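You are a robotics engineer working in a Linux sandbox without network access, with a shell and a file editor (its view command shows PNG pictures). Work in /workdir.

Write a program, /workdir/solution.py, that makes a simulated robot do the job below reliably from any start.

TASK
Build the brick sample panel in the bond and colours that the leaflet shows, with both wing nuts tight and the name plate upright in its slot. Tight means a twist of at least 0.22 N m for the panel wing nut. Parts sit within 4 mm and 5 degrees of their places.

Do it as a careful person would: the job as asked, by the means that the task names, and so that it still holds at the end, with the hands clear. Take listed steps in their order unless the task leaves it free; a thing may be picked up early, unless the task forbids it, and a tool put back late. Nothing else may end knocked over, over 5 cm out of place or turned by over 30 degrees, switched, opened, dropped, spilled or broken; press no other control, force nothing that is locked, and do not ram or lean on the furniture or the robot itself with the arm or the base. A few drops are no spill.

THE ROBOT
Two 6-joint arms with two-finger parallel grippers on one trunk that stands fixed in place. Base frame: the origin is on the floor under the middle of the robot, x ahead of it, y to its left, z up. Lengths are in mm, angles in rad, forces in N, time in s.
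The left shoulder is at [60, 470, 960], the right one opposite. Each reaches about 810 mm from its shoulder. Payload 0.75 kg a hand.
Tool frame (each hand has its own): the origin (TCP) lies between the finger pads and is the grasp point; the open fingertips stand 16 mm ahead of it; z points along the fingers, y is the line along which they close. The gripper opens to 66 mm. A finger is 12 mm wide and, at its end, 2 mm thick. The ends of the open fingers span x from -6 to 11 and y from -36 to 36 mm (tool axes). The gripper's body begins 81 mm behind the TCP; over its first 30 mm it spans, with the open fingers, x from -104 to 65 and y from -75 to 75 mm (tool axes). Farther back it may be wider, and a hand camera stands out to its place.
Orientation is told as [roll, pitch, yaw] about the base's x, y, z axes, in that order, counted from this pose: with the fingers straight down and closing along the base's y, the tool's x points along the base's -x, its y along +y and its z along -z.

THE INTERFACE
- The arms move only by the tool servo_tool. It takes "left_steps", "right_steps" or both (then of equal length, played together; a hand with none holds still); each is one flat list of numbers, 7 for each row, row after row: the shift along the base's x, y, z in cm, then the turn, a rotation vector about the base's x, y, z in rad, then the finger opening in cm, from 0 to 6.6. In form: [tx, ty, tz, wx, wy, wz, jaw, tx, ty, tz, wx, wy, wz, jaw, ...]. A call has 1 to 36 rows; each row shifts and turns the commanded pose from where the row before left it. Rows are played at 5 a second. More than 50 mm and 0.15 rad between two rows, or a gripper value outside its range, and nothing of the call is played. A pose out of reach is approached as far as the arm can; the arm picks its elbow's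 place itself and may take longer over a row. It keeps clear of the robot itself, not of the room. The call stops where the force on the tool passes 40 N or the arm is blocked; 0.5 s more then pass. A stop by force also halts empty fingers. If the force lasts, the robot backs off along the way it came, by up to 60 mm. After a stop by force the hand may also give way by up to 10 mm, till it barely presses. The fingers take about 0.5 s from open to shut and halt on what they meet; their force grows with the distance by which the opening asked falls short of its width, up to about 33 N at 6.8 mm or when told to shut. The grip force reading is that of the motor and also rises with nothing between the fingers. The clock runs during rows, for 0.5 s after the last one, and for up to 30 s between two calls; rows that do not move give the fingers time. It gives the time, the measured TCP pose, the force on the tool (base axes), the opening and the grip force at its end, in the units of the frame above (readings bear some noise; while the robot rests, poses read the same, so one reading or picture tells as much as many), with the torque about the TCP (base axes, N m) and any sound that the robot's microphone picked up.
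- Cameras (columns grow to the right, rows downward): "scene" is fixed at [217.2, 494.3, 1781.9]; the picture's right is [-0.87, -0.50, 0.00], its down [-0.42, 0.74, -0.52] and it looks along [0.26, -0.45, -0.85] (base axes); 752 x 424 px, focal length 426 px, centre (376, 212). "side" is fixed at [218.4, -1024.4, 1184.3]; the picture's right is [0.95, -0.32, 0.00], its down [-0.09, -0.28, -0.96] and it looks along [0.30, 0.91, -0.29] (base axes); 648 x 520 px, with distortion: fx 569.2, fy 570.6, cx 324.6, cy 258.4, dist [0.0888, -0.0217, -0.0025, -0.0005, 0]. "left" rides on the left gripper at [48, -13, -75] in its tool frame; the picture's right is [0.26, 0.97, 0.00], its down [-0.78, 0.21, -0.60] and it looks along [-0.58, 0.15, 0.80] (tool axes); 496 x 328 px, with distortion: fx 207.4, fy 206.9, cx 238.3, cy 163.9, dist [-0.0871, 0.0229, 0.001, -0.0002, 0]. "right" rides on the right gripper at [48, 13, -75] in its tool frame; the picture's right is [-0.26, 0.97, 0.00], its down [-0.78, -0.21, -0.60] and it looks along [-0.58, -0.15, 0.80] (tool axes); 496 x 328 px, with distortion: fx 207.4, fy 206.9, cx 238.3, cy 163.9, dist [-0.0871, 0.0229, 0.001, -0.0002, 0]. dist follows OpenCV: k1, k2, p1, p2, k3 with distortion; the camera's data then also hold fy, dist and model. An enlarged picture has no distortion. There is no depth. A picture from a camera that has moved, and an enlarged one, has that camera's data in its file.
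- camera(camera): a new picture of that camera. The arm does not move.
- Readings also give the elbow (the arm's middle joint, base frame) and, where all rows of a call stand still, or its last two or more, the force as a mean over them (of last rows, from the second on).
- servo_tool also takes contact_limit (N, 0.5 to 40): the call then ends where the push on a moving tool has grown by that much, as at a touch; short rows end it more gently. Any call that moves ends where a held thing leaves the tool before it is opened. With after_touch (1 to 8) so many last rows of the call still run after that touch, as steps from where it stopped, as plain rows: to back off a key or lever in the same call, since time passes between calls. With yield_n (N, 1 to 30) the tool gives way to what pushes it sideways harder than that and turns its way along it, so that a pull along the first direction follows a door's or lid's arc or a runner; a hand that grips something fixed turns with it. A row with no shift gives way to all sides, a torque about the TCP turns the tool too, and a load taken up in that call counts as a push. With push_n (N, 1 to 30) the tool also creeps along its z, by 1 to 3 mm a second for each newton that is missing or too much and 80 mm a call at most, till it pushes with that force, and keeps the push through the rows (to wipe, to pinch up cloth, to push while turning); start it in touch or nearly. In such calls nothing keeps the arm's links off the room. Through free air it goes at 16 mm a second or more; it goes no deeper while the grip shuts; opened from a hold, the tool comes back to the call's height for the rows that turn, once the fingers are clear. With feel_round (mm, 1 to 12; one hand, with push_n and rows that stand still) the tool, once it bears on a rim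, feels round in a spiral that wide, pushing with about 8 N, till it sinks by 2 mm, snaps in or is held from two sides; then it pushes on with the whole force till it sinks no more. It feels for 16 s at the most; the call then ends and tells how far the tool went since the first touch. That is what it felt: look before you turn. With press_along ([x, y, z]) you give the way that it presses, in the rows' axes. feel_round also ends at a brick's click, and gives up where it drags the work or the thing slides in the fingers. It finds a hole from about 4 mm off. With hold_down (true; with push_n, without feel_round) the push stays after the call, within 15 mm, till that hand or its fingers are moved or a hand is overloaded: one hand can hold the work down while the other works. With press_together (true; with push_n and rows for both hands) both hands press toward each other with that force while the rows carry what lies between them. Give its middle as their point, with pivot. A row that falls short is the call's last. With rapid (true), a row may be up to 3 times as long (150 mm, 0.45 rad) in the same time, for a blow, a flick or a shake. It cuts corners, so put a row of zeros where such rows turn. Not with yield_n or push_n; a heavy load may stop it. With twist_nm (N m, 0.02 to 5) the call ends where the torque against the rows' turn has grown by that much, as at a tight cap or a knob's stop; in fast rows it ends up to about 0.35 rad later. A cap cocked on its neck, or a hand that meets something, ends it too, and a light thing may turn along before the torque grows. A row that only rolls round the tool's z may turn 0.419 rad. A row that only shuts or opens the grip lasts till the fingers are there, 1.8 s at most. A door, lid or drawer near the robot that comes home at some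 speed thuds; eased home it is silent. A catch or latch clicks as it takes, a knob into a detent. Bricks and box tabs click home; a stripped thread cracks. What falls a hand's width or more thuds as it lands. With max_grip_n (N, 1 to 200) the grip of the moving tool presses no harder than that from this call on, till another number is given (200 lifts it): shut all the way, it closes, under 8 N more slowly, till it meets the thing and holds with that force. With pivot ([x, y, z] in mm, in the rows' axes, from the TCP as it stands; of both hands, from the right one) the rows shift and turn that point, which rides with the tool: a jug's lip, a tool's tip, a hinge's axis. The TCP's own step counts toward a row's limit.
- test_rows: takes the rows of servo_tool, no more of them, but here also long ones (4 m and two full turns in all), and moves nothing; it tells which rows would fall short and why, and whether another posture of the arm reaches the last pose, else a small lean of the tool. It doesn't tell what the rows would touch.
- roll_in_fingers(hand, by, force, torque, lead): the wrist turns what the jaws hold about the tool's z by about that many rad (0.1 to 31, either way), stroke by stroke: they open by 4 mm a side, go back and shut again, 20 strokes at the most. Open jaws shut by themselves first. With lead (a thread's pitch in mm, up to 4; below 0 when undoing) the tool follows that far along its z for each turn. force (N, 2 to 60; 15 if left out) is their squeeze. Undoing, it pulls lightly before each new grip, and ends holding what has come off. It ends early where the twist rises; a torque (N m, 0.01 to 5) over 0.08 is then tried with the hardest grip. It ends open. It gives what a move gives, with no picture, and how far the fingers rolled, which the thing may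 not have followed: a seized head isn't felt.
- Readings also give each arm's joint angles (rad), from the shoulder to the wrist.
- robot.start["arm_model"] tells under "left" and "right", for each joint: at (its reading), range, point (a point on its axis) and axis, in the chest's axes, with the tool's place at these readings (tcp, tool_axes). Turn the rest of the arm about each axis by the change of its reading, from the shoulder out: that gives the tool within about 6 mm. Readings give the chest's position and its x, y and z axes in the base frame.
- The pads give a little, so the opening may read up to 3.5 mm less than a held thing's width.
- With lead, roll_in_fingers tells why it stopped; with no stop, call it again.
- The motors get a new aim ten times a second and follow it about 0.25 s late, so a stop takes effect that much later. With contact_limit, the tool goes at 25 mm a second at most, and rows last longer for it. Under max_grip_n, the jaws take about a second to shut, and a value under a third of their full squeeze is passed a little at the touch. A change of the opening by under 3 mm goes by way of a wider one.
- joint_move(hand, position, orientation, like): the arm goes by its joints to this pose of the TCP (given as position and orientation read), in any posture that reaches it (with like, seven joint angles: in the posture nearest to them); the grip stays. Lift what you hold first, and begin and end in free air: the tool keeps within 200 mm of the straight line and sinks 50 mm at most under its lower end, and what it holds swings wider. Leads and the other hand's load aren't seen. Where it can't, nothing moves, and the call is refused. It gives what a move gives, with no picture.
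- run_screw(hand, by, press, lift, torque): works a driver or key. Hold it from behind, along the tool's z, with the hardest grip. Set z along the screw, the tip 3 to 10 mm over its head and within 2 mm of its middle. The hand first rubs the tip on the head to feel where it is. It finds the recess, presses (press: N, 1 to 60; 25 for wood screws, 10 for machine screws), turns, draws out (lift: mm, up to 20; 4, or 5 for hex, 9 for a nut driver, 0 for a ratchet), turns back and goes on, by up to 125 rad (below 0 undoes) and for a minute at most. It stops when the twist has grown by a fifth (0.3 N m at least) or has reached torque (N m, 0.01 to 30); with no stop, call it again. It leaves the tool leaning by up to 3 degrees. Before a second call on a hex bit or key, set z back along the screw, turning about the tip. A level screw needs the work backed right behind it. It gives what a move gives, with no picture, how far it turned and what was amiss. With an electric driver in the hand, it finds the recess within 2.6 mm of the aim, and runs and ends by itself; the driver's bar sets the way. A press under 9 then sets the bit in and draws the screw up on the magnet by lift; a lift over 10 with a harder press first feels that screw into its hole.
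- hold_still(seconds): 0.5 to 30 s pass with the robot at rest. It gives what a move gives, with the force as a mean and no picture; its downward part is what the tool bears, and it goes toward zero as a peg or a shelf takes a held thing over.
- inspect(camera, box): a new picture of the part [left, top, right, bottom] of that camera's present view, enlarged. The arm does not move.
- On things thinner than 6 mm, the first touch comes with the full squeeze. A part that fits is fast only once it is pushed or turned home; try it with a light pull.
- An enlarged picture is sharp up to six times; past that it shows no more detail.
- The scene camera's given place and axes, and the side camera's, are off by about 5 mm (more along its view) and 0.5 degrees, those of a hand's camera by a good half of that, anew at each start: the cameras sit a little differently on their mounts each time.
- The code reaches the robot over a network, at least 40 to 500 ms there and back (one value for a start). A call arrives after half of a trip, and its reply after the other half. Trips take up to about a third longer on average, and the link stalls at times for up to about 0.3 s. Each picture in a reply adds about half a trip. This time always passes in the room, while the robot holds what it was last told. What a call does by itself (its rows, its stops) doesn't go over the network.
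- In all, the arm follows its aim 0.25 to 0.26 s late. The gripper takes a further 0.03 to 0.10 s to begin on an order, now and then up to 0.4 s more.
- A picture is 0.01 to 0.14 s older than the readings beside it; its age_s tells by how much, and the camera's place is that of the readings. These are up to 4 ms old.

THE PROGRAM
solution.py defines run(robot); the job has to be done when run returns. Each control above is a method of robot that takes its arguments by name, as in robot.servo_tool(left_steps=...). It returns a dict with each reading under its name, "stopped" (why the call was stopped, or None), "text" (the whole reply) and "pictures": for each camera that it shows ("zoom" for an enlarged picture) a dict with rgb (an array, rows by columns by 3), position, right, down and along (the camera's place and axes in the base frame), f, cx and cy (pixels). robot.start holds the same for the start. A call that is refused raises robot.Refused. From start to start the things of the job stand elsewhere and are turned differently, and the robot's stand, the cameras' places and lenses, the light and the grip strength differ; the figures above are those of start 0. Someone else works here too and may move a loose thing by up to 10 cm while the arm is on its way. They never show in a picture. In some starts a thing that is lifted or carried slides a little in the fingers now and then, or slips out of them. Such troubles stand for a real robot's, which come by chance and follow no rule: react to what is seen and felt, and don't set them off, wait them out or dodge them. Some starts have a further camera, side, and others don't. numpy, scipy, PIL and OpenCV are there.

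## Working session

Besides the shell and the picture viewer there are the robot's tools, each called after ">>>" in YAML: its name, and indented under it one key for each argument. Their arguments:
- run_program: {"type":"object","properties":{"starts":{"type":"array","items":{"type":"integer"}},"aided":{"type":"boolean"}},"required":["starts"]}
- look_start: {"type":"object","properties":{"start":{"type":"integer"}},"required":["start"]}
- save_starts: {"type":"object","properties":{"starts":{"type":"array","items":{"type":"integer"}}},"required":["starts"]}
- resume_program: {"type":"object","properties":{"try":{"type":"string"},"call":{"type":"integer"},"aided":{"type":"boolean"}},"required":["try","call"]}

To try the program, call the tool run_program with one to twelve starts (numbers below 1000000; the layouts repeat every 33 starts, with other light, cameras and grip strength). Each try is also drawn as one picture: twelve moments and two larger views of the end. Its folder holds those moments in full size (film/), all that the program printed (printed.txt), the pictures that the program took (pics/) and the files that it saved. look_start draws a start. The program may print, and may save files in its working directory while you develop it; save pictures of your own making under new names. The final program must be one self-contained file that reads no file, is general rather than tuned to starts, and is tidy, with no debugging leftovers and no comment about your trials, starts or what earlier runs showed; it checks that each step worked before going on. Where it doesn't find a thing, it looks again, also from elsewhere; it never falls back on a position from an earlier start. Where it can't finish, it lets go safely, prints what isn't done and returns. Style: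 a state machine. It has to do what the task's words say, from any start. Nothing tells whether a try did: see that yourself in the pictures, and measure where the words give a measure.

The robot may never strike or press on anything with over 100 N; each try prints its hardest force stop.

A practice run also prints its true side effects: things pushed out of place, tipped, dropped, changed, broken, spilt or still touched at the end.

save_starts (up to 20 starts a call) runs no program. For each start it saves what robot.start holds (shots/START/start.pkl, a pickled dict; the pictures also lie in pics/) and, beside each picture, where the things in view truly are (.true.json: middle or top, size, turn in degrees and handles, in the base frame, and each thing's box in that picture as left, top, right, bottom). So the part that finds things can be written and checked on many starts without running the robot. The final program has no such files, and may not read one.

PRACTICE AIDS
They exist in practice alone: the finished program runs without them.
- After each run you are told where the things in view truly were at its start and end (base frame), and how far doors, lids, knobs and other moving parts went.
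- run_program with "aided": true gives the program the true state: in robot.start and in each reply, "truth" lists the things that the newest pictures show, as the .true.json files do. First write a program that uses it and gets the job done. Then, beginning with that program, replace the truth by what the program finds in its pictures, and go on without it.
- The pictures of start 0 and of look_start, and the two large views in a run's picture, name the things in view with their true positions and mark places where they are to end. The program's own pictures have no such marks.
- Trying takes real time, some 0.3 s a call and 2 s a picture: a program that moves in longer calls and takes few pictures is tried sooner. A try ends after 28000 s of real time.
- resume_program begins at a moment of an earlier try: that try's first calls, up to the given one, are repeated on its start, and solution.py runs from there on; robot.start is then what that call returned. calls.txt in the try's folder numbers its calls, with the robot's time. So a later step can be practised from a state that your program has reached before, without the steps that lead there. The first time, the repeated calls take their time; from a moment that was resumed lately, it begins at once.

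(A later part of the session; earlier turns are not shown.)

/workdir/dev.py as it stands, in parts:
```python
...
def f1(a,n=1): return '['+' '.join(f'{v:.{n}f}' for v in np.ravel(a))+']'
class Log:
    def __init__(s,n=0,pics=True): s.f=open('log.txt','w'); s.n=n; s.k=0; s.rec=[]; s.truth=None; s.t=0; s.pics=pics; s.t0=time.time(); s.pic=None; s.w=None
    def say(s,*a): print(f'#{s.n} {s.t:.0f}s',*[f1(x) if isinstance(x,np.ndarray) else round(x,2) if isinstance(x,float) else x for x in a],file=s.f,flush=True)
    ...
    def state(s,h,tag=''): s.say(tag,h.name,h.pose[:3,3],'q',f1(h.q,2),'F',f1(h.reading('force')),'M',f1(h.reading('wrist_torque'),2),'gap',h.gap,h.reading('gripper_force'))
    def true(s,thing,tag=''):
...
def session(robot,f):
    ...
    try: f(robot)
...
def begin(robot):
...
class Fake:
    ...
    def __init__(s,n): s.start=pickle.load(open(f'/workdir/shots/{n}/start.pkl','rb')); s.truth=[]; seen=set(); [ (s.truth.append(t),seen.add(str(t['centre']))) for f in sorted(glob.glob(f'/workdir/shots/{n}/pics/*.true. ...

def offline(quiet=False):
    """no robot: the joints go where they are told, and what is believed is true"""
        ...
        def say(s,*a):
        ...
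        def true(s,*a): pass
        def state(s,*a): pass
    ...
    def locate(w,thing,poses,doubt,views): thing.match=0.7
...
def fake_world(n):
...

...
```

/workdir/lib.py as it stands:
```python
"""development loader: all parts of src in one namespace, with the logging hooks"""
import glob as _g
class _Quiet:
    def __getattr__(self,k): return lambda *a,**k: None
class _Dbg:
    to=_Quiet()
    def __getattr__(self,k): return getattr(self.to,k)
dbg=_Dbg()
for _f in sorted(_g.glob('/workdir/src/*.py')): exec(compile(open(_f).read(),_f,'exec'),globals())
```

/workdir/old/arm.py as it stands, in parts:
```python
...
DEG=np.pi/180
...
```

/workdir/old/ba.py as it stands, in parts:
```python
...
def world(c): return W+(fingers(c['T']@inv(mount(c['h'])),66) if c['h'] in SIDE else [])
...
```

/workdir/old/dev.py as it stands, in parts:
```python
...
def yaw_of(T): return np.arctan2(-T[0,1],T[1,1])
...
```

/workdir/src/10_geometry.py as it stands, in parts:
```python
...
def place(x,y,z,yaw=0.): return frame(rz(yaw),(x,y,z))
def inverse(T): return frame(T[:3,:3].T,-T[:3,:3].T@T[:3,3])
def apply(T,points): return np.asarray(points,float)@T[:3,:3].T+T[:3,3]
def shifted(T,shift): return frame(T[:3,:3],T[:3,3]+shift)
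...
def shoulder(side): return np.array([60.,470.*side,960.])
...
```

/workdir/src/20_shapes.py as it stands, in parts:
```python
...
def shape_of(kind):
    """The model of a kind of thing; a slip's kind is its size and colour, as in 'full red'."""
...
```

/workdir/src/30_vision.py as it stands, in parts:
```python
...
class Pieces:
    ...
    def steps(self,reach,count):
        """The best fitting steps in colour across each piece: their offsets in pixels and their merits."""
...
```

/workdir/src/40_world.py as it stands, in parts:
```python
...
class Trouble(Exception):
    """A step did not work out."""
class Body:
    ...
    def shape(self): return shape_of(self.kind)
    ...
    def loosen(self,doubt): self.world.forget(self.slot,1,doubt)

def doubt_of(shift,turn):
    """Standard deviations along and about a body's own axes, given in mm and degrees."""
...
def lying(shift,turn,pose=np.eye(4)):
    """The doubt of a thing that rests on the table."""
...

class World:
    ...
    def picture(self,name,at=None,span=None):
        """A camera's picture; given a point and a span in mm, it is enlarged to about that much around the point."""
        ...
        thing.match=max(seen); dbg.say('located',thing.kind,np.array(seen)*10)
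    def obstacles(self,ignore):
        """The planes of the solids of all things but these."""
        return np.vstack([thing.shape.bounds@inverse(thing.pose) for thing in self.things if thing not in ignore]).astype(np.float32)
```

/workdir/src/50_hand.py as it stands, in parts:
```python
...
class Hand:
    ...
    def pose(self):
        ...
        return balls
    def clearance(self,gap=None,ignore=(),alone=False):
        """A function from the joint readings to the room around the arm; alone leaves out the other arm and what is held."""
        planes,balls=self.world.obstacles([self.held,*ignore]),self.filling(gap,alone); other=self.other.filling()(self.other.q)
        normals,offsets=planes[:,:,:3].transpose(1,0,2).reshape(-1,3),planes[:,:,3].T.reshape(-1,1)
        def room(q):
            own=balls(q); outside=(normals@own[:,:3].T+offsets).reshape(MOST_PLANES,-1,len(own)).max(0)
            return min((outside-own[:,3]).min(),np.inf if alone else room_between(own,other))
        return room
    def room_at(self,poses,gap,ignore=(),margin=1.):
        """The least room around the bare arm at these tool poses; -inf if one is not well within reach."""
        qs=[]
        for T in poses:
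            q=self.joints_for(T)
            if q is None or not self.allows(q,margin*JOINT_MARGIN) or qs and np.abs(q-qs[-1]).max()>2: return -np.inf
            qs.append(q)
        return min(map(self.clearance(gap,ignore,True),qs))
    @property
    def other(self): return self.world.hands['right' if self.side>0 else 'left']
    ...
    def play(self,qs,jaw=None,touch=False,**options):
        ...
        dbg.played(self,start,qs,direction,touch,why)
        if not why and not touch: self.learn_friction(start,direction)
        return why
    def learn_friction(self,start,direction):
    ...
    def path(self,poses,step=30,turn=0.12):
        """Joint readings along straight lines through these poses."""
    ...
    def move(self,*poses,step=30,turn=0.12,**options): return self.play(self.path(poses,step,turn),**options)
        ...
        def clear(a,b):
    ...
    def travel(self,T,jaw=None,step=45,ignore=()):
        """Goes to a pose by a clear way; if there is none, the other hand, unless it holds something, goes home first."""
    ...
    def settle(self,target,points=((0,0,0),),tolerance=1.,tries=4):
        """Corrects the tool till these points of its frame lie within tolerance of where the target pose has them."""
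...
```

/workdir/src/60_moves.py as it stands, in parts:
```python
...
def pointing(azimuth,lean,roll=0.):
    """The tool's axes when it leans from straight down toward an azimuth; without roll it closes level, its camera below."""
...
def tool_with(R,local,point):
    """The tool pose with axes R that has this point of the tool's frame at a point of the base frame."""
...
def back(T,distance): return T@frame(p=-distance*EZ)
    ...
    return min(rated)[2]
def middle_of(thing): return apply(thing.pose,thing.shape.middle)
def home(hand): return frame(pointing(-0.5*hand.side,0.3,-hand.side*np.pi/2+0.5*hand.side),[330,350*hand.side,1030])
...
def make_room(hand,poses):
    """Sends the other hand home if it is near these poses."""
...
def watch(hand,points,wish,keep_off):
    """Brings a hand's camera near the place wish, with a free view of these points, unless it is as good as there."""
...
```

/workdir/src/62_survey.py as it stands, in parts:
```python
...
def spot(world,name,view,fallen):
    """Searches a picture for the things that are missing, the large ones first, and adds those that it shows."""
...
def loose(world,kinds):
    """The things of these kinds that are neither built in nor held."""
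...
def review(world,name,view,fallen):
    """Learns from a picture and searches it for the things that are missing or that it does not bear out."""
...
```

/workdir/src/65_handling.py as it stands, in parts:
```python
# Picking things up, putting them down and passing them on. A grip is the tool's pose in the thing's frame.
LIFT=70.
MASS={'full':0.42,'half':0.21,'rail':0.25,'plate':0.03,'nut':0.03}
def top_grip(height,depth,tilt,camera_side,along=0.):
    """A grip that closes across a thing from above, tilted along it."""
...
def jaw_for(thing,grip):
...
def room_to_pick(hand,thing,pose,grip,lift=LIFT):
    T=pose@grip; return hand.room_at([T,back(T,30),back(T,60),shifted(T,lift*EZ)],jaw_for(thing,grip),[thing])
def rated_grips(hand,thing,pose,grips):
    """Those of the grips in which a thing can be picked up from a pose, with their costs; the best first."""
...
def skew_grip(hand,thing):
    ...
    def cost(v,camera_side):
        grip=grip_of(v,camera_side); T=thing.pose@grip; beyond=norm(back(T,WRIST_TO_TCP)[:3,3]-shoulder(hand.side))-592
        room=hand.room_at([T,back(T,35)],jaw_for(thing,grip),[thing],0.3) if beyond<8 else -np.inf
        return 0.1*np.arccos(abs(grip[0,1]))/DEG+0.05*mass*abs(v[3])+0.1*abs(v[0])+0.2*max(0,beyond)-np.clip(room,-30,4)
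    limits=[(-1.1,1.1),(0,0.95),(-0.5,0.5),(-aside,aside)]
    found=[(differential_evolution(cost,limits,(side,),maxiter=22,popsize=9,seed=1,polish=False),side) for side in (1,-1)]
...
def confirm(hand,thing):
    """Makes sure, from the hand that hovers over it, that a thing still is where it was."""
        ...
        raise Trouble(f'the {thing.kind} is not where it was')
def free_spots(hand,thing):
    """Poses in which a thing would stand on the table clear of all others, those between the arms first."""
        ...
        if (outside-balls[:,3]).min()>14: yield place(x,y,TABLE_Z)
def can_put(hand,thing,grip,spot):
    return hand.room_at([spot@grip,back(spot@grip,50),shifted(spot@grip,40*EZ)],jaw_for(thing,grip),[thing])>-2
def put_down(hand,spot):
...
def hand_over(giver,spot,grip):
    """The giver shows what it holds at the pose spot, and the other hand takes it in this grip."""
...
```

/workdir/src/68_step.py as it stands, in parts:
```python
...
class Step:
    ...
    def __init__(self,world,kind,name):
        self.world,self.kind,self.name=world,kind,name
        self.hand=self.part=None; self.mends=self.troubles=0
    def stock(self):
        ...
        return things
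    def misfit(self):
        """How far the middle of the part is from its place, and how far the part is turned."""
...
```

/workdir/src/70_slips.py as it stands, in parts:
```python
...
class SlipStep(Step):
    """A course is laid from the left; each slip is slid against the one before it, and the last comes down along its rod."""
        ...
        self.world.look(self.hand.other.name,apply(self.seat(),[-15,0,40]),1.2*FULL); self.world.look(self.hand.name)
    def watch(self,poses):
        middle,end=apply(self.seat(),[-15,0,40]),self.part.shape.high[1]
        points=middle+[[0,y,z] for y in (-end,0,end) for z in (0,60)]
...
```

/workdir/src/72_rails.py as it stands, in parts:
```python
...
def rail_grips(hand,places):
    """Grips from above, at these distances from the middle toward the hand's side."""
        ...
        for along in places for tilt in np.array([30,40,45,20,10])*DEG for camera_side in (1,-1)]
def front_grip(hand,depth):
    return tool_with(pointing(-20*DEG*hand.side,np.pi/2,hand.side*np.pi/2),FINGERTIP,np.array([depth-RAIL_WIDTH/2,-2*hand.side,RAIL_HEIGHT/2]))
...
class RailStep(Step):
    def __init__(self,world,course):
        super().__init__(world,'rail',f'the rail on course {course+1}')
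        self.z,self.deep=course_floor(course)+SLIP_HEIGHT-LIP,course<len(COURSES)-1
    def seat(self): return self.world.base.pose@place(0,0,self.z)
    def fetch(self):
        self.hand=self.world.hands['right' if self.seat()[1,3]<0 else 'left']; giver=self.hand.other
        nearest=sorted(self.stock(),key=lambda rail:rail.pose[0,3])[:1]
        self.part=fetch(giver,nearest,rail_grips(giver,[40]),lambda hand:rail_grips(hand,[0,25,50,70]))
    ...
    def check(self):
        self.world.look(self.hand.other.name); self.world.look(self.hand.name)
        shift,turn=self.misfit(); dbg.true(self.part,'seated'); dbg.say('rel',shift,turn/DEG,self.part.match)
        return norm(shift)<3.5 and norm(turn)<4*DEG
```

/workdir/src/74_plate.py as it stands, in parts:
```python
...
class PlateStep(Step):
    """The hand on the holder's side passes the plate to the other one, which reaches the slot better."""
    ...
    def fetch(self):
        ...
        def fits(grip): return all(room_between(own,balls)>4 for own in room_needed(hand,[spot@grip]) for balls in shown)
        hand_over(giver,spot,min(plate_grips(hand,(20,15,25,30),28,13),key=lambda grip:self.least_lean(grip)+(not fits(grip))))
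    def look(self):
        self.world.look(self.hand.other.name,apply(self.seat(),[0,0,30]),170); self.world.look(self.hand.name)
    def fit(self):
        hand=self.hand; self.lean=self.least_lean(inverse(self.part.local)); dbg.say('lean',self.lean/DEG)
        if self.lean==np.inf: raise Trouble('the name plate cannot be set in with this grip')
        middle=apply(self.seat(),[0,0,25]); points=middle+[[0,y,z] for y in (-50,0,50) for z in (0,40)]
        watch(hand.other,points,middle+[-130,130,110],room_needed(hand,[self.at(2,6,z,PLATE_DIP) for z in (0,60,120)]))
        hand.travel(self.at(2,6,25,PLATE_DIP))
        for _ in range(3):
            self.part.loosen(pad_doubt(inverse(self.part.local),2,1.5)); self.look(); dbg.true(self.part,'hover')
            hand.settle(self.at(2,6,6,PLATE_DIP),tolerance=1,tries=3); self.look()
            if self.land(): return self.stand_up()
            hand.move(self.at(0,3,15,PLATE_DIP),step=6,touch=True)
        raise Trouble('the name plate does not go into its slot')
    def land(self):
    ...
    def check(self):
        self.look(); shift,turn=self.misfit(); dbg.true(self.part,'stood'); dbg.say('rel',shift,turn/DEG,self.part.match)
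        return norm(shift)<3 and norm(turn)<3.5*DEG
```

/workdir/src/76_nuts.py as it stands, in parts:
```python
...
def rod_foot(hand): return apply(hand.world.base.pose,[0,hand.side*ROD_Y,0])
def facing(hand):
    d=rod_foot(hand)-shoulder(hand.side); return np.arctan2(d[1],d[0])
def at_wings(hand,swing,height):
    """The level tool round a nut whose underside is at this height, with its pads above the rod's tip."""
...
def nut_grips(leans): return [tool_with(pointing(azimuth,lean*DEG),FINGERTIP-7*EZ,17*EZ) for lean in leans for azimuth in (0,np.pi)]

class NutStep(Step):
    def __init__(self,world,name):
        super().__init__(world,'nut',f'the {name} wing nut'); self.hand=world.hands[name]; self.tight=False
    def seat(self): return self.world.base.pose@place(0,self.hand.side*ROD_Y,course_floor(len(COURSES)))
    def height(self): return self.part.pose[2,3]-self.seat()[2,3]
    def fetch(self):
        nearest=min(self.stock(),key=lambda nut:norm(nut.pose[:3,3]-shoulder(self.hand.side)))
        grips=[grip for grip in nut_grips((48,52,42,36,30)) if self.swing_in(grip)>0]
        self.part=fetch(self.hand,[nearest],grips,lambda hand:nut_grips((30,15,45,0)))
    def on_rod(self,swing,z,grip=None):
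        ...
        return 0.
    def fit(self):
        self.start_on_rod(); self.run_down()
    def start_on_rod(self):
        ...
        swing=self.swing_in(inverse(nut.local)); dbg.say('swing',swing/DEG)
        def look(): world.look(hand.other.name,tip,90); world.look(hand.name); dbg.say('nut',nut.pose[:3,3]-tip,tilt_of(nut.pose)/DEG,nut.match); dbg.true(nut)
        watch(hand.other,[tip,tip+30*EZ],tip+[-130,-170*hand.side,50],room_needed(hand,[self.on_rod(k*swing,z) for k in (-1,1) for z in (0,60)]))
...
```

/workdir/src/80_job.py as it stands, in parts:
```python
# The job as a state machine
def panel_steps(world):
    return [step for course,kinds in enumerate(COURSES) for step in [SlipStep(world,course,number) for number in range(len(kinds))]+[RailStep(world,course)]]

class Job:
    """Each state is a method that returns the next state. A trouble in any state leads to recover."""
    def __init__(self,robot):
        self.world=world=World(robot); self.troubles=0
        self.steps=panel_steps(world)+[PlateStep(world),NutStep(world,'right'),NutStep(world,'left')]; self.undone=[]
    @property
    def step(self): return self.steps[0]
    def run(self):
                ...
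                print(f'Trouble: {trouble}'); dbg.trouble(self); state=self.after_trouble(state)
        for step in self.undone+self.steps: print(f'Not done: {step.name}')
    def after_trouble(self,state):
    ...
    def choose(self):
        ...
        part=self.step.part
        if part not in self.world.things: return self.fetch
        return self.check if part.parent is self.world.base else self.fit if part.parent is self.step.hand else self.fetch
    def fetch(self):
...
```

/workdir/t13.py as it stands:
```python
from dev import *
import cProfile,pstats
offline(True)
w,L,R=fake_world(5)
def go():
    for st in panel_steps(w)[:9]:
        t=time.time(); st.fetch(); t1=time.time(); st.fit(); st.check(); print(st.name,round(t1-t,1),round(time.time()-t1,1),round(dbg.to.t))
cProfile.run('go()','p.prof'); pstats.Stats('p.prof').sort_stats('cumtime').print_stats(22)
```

```bash
cd /workdir; cat > ed.py <<'E'
def sub(name,old,new,count=1):
    import glob
    p=glob.glob(f'/workdir/src/{name}*')[0]; s=open(p).read()
    assert s.count(old)>=1,(name,old)
    assert count!=1 or s.count(old)==1,('many',name,old)
    open(p,'w').write(s.replace(old,new))
def cut(name,start,end,new):
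    import glob
    p=glob.glob(f'/workdir/src/{name}*')[0]; s=open(p).read(); a=s.index(start); b=s.index(end,a) if end else len(s)
    open(p,'w').write(s[:a]+new+s[b:])
E
python3 - <<'E'
from ed import *
cut('40','    def obstacles(',None,'''    def obstacles(self,ignore,berth=0.):
        """The planes of the solids of all things but these; the parts that are built in count as larger by the berth."""
        def planes(thing): return thing.shape.bounds@inverse(thing.pose)-[0,0,0,berth*(thing.parent is self.base and thing is not self.table)]
        return np.vstack([planes(thing) for thing in self.things if thing not in ignore]).astype(np.float32)
''')
sub('50','def clearance(self,gap=None,ignore=(),alone=False):','def clearance(self,gap=None,ignore=(),alone=False,berth=0.):')
sub('50','self.world.obstacles([self.held,*ignore]),','self.world.obstacles([self.held,*ignore],berth),')
sub('50','def room_at(self,poses,gap,ignore=(),margin=1.):','def room_at(self,poses,gap,ignore=(),margin=1.,berth=0.):')
sub('50','self.clearance(gap,ignore,True),qs','self.clearance(gap,ignore,True,berth),qs')
sub('50',"""        if not why and not touch: self.learn_friction(start,direction)
""","""        if why and 'force' in why and not touch: raise Trouble(f'the {self.name} hand has met something')
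        if not why and not touch: self.learn_friction(start,direction)
""")
sub('65','LIFT=70.','LIFT,BERTH=70.,11.')
sub('65','shifted(T,lift*EZ)],jaw_for(thing,grip),[thing])','shifted(T,lift*EZ)],jaw_for(thing,grip),[thing],berth=BERTH)')
sub('65','hand.room_at([T,back(T,35)],jaw_for(thing,grip),[thing],0.3)','hand.room_at([T,back(T,35)],jaw_for(thing,grip),[thing],0.3,BERTH)')
sub('65','shifted(spot@grip,40*EZ)],jaw_for(thing,grip),[thing])>-2','shifted(spot@grip,40*EZ)],jaw_for(thing,grip),[thing],berth=BERTH)>-2')
sub('68','self.hand=self.part=None; self.mends=self.troubles=0','self.hand=self.part=None; self.mends=self.troubles=0; self.below=[]')
sub('68','    def misfit(self):','''    def look(self):
        """Looks at the part's place with the other hand's camera, enlarged, and with the own; the better match counts."""
        self.world.look(self.hand.other.name,*self.focus()); match=self.part.match or 0
        self.world.look(self.hand.name); self.part.match=max(match,self.part.match or 0)
    def find(self):
        """Looks for the fitted part, if need be again from nearby; one that is not seen near its place is forgotten."""
        self.look()
        if self.part.match<0.3:
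            middle=self.focus()[0]; watch(self.hand.other,middle,middle+[-190,-100*self.hand.side,120],[])
            self.part.loosen(doubt_of(4,(2,10,2))); self.look()
        if self.part.match<0.3:
            self.world.things.remove(self.part)
            raise Trouble(f'{self.name} is not in its place')
    def misfit(self):''')
cut('70','    def look(self):','    def watch(self','''    def focus(self): return apply(self.seat(),[-15,0,40]),1.2*FULL
''')
sub('70',"middle,end=apply(self.seat(),[-15,0,40]),self.part","middle,end=self.focus()[0],self.part")
sub('70',"self.look(); shift,turn=self.misfit()","self.find(); shift,turn=self.misfit()")
sub('72',"""    def __init__(self,world,course):
        super().__init__(world,'rail',f'the rail on course {course+1}')
""","""    def __init__(self,world,course,slips):
        super().__init__(world,'rail',f'the rail on course {course+1}'); self.below=slips
""")
sub('72',"    def fetch(self):","    def focus(self): return self.seat()[:3,3],RAIL_LENGTH\n    def fetch(self):")
sub('72',"""        self.world.look(self.hand.other.name); self.world.look(self.hand.name)
        shift""","        self.find(); shift")
cut('74','    def look(self):','    def fit(self','''    def focus(self): return apply(self.seat(),[0,0,30]),170
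''')
sub('74',"self.look(); shift,turn=self.misfit()","self.find(); shift,turn=self.misfit()")
sub('76',"        def look(): world.look(hand.other.name,tip,90); world.look(hand.name); dbg","        def look(): self.look(); dbg")
sub('76',"    def height(self):","    def focus(self): return rod_foot(self.hand)+ROD_TOP*EZ,90\n    def height(self):")
sub('76',"lambda hand:nut_grips((30,15,45,0)))","lambda hand:nut_grips((30,15,45,0))+hub_grips())")
sub('76',"\nclass NutStep","""def hub_grips():
    return [top_grip(HUB_HEIGHT,HUB_HEIGHT-2-5.4*abs(np.sin(tilt)),tilt,side) for tilt in np.array([25,-25,40,-40,0])*DEG for side in (1,-1)]

class NutStep""")
cut('80','def panel_steps','class Job','''def panel_steps(world):
    for course,kinds in enumerate(COURSES):
        slips=[SlipStep(world,course,number) for number in range(len(kinds))]
        yield from slips+[RailStep(world,course,slips)]

''')
sub('80',"self.steps=panel_steps(world)+[PlateStep(world),NutStep(world,'right'),NutStep(world,'left')]; self.undone=[]","self.steps=[*panel_steps(world),PlateStep(world),NutStep(world,'right'),NutStep(world,'left')]")
sub('80',"for step in self.undone+self.steps","for step in self.steps")
sub('80',"""        if part not in self.world.things: return self.fetch
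""","""        if part not in self.world.things: return self.review if self.step.below else self.fetch
""")
sub('80',"    def fetch(self):",'''    def review(self):
        """Before a rail goes on, looks whether its slips still stand, and takes up again the step of one that does not."""
        self.world.look('scene',*self.step.focus()); dbg.say('review',*[step.part.match for step in self.step.below])
        doubtful=[step for step in self.step.below if step.part.match is not None and step.part.match<0.18]
        self.step.below=[]; self.steps[:0]=doubtful
        return self.choose
    def fetch(self):''')
E
sed -i 's/panel_steps(w)\[/list(panel_steps(w))[/' t13.py
cat > t15.py <<'E'
from dev import *
import sys
offline(True); say=[]
dbg.to.say=lambda *a: say.append(' '.join(str(f1(x,0) if isinstance(x,np.ndarray) else round(x,1) if isinstance(x,float) else x) for x in a)) if a[0] in('pick','skew') else None
for n in map(int,sys.argv[2:]):
    w,L,R=fake_world(n); steps=list(panel_steps(w)); say.clear(); t0=time.time(); dbg.to.t=0
    for st in steps[:-1]: min(loose(w,[st.kind]),key=lambda t:t.pose[0,3]).put(st.seat(),doubt_of(0.3,0.1),w.base)
    try:
        if sys.argv[1]=='rail':
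            steps[-1].fetch(); steps[-1].fit()
        else:
            for k,st in (('rail',steps[-1]),('plate',PlateStep(w))): loose(w,[k])[0].put(st.seat(),doubt_of(0.3,0.1),w.base)
            rnd=np.random.default_rng(n); b=w.base.pose[:3,3]
            while True:
                T=place(b[0]+rnd.uniform(-110,60),b[1]+rnd.uniform(290,480),740,rnd.uniform(-0.7,0.7))
                pl=w.obstacles([w.table]); B=shape_of('nut').balls
                if ((pl[:,:,:3]@apply(T,B[:,:3]).T+pl[:,:,3:]).max(1)-B[:,3]).min()>10: break
            w.add('nut',T,lying(1,1)); say.append(f'yaw {yaw_of(T)/DEG:.0f}')
            for name in ('left','right'): st=NutStep(w,name); st.fetch(); st.start_on_rod()
    except Trouble as e: say.append('TROUBLE '+str(e))
    print(n,f'{dbg.to.t:.0f}s/{time.time()-t0:.0f}s',' | '.join(say).replace('pick ','').replace(' skew 0.0',''),flush=True)
E
(OMP_NUM_THREADS=1 python3 t15.py rail $(seq 0 19) > o1.txt 2>&1 &); OMP_NUM_THREADS=1 python3 t15.py nut $(seq 0 19) 2>&1 | cut -c1-250; sleep 20; cut -c1-250 o1.txt
```

```text
0 49s/3s yaw 33 | nut left [563 385 740] z [1 0 -1] | nut right [590 -514 740] z [1 0 -1]
1 50s/3s yaw -29 | nut left [647 411 740] z [1 0 -1] | nut right [644 -506 740] z [1 0 -1]
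2 52s/3s yaw 25 | nut left [554 337 740] z [1 0 -1] | nut right [608 -483 740] z [1 0 -1]
3 51s/3s yaw 24 | nut left [525 325 740] z [1 0 -1] | nut right [575 -474 740] z [1 0 -1]
4 61s/3s yaw -10 | nut left [574 345 740] z [0 0 -1] | nut left [395 -0 740] z [1 0 -1] | nut right [654 -494 740] z [1 0 -1]
5 51s/3s yaw 1 | nut left [647 434 740] z [0 0 -1] | nut right [547 -470 740] z [1 0 -1]
6 50s/3s yaw -11 | nut left [601 345 740] z [0 0 -1] | nut right [523 -464 740] z [1 0 -1]
7 71s/8s yaw 22 | nut left [616 450 740] z [1 0 -1] | nut right [529 -422 740] z [0 0 -1] | nut right [395 0 740] z [1 0 -1]
8 55s/3s yaw -15 | nut left [566 468 740] z [1 0 -1] | nut right [586 -452 740] z [1 0 -1]
9 52s/3s yaw 33 | nut left [642 416 740] z [1 0 -1] | nut right [614 -434 740] z [1 0 -1]
10 66s/5s yaw 26 | nut left [673 319 740] z [0 -0 -1] | nut left [395 -0 740] z [1 0 -1] | nut right [626 -446 740] z [0 0 -1]
11 72s/8s yaw 8 | nut left [532 375 740] z [1 0 -1] | nut right [579 -468 740] z [0 0 -1] | nut right [395 0 740] z [1 0 -1]
12 56s/3s yaw -25 | nut left [553 460 740] z [1 0 -1] | nut right [530 -429 740] z [1 0 -1]
13 71s/8s yaw 25 | nut left [657 443 740] z [1 0 -1] | nut right [516 -442 740] z [0 0 -1] | nut right [395 -0 740] z [1 0 -1]
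14 48s/3s yaw -3 | nut left [640 416 740] z [0 0 -1] | nut right [525 -432 740] z [1 0 -1]
15 49s/3s yaw -12 | nut left [628 435 740] z [0 0 -1] | nut right [559 -440 740] z [1 0 -1]
16 71s/8s yaw -33 | nut left [606 312 740] z [1 0 -1] | nut right [559 -457 740] z [0 0 -1] | nut right [395 0 740] z [1 0 -1]
17 59s/3s yaw -9 | nut left [623 271 740] z [0 0 -1] | nut left [395 0 740] z [1 0 -1] | nut right [628 -522 740] z [1 0 -1]
18 67s/4s yaw -18 | nut left [578 416 740] z [0 0 -1] | nut left [395 -0 740] z [1 0 -1] | nut right [591 -456 740] z [1 0 -1]
19 56s/3s yaw -18 | nut left [581 456 740] z [1 0 -1] | nut right [575 -421 740] z [1 0 -1]
0 56s/2s rail right [568 -29 740] z [0 1 -1] | rail left [395 0 740] z [0 -0 -1]
1 57s/22s skew [45 4 -9 -2] -1 0.1 | rail right [583 -47 740] z [0 1 -1] skew 9.5 | 0.7 | rail left [395 0 740] z [0 -0 -1]
2 55s/24s skew [-52 5 6 53] 1 0.6 | rail left [536 22 740] z [0 -1 -1] skew 7.9 | 0.7 | rail left [395 0 740] z [0 -0 -1]
3 55s/22s skew [-57 7 12 41] 1 1.9 | rail left [542 14 740] z [0 -1 -1] skew 13.4 | 0.7 | rail left [395 -0 740] z [0 -0 -1]
4 59s/18s skew [57 7 -8 -24] -1 1.5 | rail right [588 -92 740] z [0 1 -1] skew 10.8 | 0.7 | rail left [395 0 740] z [0 -0 -1]
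5 55s/2s rail right [528 -23 740] z [0 1 -1] | rail left [395 -0 740] z [0 -0 -1]
6 36s/1s rail left [512 -42 740] z [0 -0 -1]
7 36s/1s rail left [518 1 740] z [0 -0 -1]
8 36s/1s rail left [513 -5 740] z [0 -0 -1]
```

```bash
cd /workdir; sleep 100; cut -c1-250 o1.txt | tail -11
```

```text
6 36s/1s rail left [512 -42 740] z [0 -0 -1]
7 36s/1s rail left [518 1 740] z [0 -0 -1]
8 36s/1s rail left [513 -5 740] z [0 -0 -1]
9 55s/17s skew [-56 6 15 45] 1 2.3 | rail left [542 13 740] z [0 -1 -1] skew 16.3 | 0.7 | rail left [395 -0 740] z [0 -0 -1]
10 36s/1s rail left [521 -17 740] z [0 -0 -1]
11 36s/1s rail left [525 -33 740] z [0 -0 -1]
12 55s/17s skew [-57 7 9 52] 1 1.9 | rail left [540 3 740] z [0 -1 -1] skew 11.1 | 0.7 | rail left [395 -0 740] z [0 -0 -1]
13 57s/16s skew [41 3 -12 42] -1 0.7 | rail right [534 -10 740] z [0 1 -1] skew 12.2 | 0.7 | rail left [395 -0 740] z [0 -0 -1]
14 53s/18s skew [-34 7 7 -3] 1 2.0 | rail left [537 5 740] z [0 -1 -1] skew 10.3 | 0.7 | rail left [395 0 740] z [0 -0 -1]
15 55s/17s skew [45 3 -12 57] 1 0.9 | rail right [535 -19 740] z [0 1 -1] skew 12.5 | 0.7 | rail left [395 0 740] z [0 -0 -1]
16 57s/17s skew [38 0 -12 -7] -1 -1.2 | rail right [528 -31 740] z [0 1 -1] skew 11.6 | 0.7 | rail left [395 0 740] z [0 -0 -1]
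```

```bash
cd /workdir; python3 - <<'E'
from ed import *
sub('65',"limits=[(-1.1,1.1),(0,0.95),(-0.5,0.5),(-aside,aside)]","limits=[(-1.1,1.1),(0,0.95),np.array([-1,1])*min(0.5,26/high[1]),(-aside,aside)]")
cut('65','def free_spots','def can_put','''def is_free(planes,thing,pose,room):
    """Whether a thing in this pose would have so much room to the solids with these planes."""
    balls=thing.shape.balls; outside=(planes[:,:,:3]@apply(pose,balls[:,:3]).T+planes[:,:,3:]).max(1)
    return (outside-balls[:,3]).min()>room
def free_spots(hand,thing):
    """Poses in which a thing would stand on the table clear of all others, those between the arms first."""
    world=hand.world; planes=world.obstacles([thing,world.table]); edge=apply(world.table.pose,world.table.shape.low)[0]
    spots=sorted(itertools.product(edge+np.arange(30,270,10),range(-400,381,20)),key=lambda spot:np.hypot(spot[0]-400,spot[1]))
    return (pose for pose in (place(x,y,TABLE_Z) for x,y in spots) if is_free(planes,thing,pose,14))
''')
sub('60',"def middle_of(","""def azimuth_to(hand,point):
    d=point-shoulder(hand.side); return np.arctan2(d[1],d[0])
def middle_of(""")
sub('76',"""def facing(hand):
    d=rod_foot(hand)-shoulder(hand.side); return np.arctan2(d[1],d[0])
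""","def facing(hand): return azimuth_to(hand,rod_foot(hand))\n")
sub('72',"def front_grip(",'''def draw_near(giver,rail,grips):
    """Draws a rail over the table, by a fingertip in its channel, till the giver can pick it up in one of the grips."""
    world=giver.world; planes=world.obstacles([rail,world.table])
    def moved(distance): return rail.pose@place(-distance,0,0)
    def at(x,z): return tool_with(pointing(0.7*azimuth_to(hand,rail.pose[:3,3]),lean),[TIP_X1,0,TIP_Z],apply(rail.pose,[x,0,LIP+WEB+z]))
    free=itertools.takewhile(lambda distance:is_free(planes,rail,moved(distance),5),range(30,171,15))
    distance=next((distance for distance in free if rated_grips(giver,rail,moved(distance-20),grips)),None)
    if distance is None: return
    for hand,lean in itertools.product((giver,giver.other),np.arange(25,51,5)*DEG):
        if hand.room_at([at(3,40),at(3,3),at(-9-distance,3),at(-distance,40)],0,[rail],berth=BERTH)>3: break
    else: return
    make_room(hand,[at(3,40),at(-distance,40)]); hand.travel(at(3,40),0); confirm(hand,rail); hand.settle(at(3,12),tolerance=1.5,tries=2); dbg.say('pick','DRAW',hand.name,distance,lean/DEG)
    hand.move(at(3,-3),at(-9-distance,-3),at(-6-distance,0),step=12,touch=True); dbg.state(hand,'drawn'); hand.move(at(-distance,40),step=15)
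    poses=[moved(part) for part in np.arange(distance,-4,-5)]; rail.put(poses[0],lying(2,1))
    views={hand.name:world.picture(hand.name),'scene':world.picture('scene',middle_of(rail),RAIL_LENGTH)}
    world.locate(rail,poses,lying(3,2),views); dbg.true(rail,'drawn')
def front_grip(''')
cut('72',"        nearest=sorted(self.stock()","        hand_over(",'''        rail,grips=min(self.stock(),key=lambda rail:rail.pose[0,3]),rail_grips(giver,[40])
        for _ in range(2):
            if not rated_grips(giver,rail,rail.pose,grips): draw_near(giver,rail,grips)
        self.part=fetch(giver,[rail],grips,lambda hand:rail_grips(hand,[0,25,50,70]))
''')
E
(OMP_NUM_THREADS=1 python3 t15.py rail $(seq 0 2 19) > o1.txt 2>&1 &); OMP_NUM_THREADS=1 python3 t15.py rail $(seq 1 2 19) 2>&1 | cut -c1-250; sleep 3; cut -c1-250 o1.txt
```

```text
1 48s/1s DRAW right 75 30.0 | rail left [508 -47 740] z [0 -0 -1]
3 45s/2s DRAW left 45 30.0 | rail left [497 13 740] z [0 -0 -1]
5 44s/2s DRAW left 45 30.0 | rail left [483 -21 740] z [0 -0 -1]
7 36s/1s rail left [518 1 740] z [0 -0 -1]
9 44s/2s DRAW left 45 30.0 | rail left [497 14 740] z [0 -0 -1]
11 36s/1s rail left [525 -33 740] z [0 -0 -1]
13 45s/2s DRAW left 30 30.0 | rail left [504 -11 740] z [0 -0 -1]
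15 45s/2s DRAW left 30 30.0 | rail left [505 -21 740] z [0 -0 -1]
17 48s/1s DRAW right 90 30.0 | rail left [495 -49 740] z [0 -0 -1]
19 45s/2s DRAW left 30 35.0 | rail left [497 -31 740] z [0 -0 -1]
0 46s/2s DRAW left 60 45.0 | rail left [508 -28 740] z [0 -0 -1]
2 44s/2s DRAW left 30 25.0 | rail left [506 21 740] z [0 -0 -1]
4 48s/1s DRAW right 120 30.0 | rail left [468 -90 740] z [0 -0 -1]
6 36s/1s rail left [512 -42 740] z [0 -0 -1]
8 36s/1s rail left [513 -5 740] z [0 -0 -1]
10 36s/1s rail left [521 -17 740] z [0 -0 -1]
12 44s/2s DRAW left 45 30.0 | rail left [495 2 740] z [0 -0 -1]
14 45s/2s DRAW left 45 25.0 | rail left [492 6 740] z [0 -0 -1]
16 44s/2s DRAW left 30 35.0 | rail left [498 -31 740] z [0 -0 -1]
18 45s/2s DRAW left 45 35.0 | rail left [503 -17 740] z [0 -0 -1]
```

```bash
cd /workdir; cat > solution.py <<'E'
import sys; sys.path.insert(0,'/workdir')
from dev import *
def run(robot): session(robot,test)
def test(robot):
    w,L,R=begin(robot); w.add('nut',place(619,384,740),lying(3,3))
    rail=sorted(loose(w,['rail']),key=lambda t:t.pose[0,3])[2]
    try: draw_near(L,rail,rail_grips(L,[40])); L.travel(home(L))
    except Trouble: dbg.say(traceback.format_exc()[-600:])
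    lib.MOST_STROKES=30
    st=NutStep(w,'right'); st.fetch(); st.fit()
E
cat > t16.py <<'E'
from dev import *
offline(); w,L,R=fake_world(1); rail=sorted(loose(w,['rail']),key=lambda t:t.pose[0,3])[2]; draw_near(L,rail,rail_grips(L,[40]))
E
python3 t16.py
```

```text
(no output)
```

```bash
cd /workdir; sed -i 's/draw_near(L,rail,rail_grips(L,\[40\]))/draw_near(R,rail,rail_grips(R,[40]))/' t16.py solution.py; sed -i 's/; L.travel(home(L))//' solution.py; python3 t16.py
```

```text
(no output)
```

```bash
cd /workdir; cat > t16.py <<'E'
from dev import *
offline()
for n in (1,4,5,9):
    w,L,R=fake_world(n); rs=sorted(loose(w,['rail']),key=lambda t:t.pose[0,3]); rail=rs[2]; pl=w.obstacles([rail,w.table])
    print(n,[[is_free(pl,rail,rail.pose@place(-d,0,0),r) for r in (5,0)] for d in (20,30)],[len(rated_grips(h,rail,rail.pose@place(-10,0,0),rail_grips(h,[40]))) for h in (L,R)])
    draw_near(R,rail,rail_grips(R,[40]))
E
python3 t16.py
```

```text
1 [[np.False_, np.True_], [np.False_, np.False_]] [2, 10]
4 [[np.True_, np.True_], [np.False_, np.True_]] [6, 10]
5 [[np.False_, np.False_], [np.False_, np.False_]] [10, 10]
9 [[np.True_, np.True_], [np.False_, np.True_]] [10, 10]
```

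```bash
cd /workdir; sed -i "s/key=lambda t:t.pose\[0,3\])\[2\]/key=lambda t:t.pose[0,3])[0]/; s/; w.add('nut',place(619,384,740),lying(3,3))//" solution.py; sed -i 's/rail=rs\[2\]/rail=rs[0]/; s/(1,4,5,9)/(4,)/' t16.py; python3 t16.py; cat solution.py
```

```text
4 [[np.True_, np.True_], [np.True_, np.True_]] [10, 10]
2s confirm 0.7 None
3s pick DRAW right 30 25.0
import sys; sys.path.insert(0,'/workdir')
from dev import *
def run(robot): session(robot,test)
def test(robot):
    w,L,R=begin(robot)
    rail=sorted(loose(w,['rail']),key=lambda t:t.pose[0,3])[0]
    try: draw_near(R,rail,rail_grips(R,[40]))
    except Trouble: dbg.say(traceback.format_exc()[-600:])
    lib.MOST_STROKES=30
    st=NutStep(w,'right'); st.fetch(); st.fit()
```

>>> run_program:
  starts: [37]
  aided: true

```text
start 37: the program ran to its end; ended at 371 s after 139 calls; force stops 0; side effects: none; picture: runs/049_start37/film.png
truly, at the start (base frame, mm): brick slip middle [420.0, 295.0, 768.0], turned -89.0 degrees; brick slip middle [467.0, -445.0, 768.0], turned -96.0 degrees; joint rail middle [398.0, -52.0, 746.0], turned -89.0 degrees; half brick slip middle [591.0, 249.0, 768.0], turned -86.0 degrees; brick slip middle [397.0, -408.0, 768.0], turned -89.0 degrees; half brick slip middle [754.0, 235.0, 768.0], turned -68.0 degrees; joint rail middle [454.0, -89.0, 746.0], turned -91.0 degrees; brick slip middle [508.0, 342.0, 768.0], turned -90.0 degrees; brick slip middle [520.0, -415.0, 768.0], turned -90.0 degrees; joint rail middle [516.0, -40.0, 746.0], turned -92.0 degrees; half brick slip middle [581.0, -385.0, 768.0], turned -92.0 degrees; brick slip middle [467.0, 327.0, 768.0], turned -90.0 degrees; half brick slip middle [650.0, -396.0, 768.0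], turned -103.0 degrees; joint rail middle [588.0, -92.0, 746.0], turned -91.0 degrees; name plate middle [690.0, 275.0, 768.0], turned -90.0 degrees; panel wing nut middle [654.0, -494.0, 751.0], turned -116.0 degrees
truly, at the end (base frame, mm): brick slip middle [420.0, 295.0, 768.0], turned -89.0 degrees; brick slip middle [467.0, -445.0, 768.0], turned -96.0 degrees; joint rail middle [375.0, -52.0, 746.0], turned -86.0 degrees; half brick slip middle [591.0, 249.0, 768.0], turned -86.0 degrees; brick slip middle [397.0, -408.0, 768.0], turned -89.0 degrees; half brick slip middle [754.0, 235.0, 768.0], turned -68.0 degrees; joint rail middle [454.0, -89.0, 746.0], turned -91.0 degrees; brick slip middle [508.0, 342.0, 768.0], turned -90.0 degrees; brick slip middle [520.0, -415.0, 768.0], turned -90.0 degrees; joint rail middle [516.0, -40.0, 746.0], turned -92.0 degrees; half brick slip middle [581.0, -385.0, 768.0], turned -92.0 degrees; brick slip middle [467.0, 327.0, 768.0], turned -90.0 degrees; half brick slip middle [650.0, -396.0, 768.0], turned -103.0 degrees; joint rail middle [588.0, -92.0, 746.0], turned -91.0 degrees; name plate middle [690.0, 275.0, 768.0], turned -90.0 degrees; panel wing nut middle [670.0, -269.0, 1017.0], turned -102.0 degrees
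```

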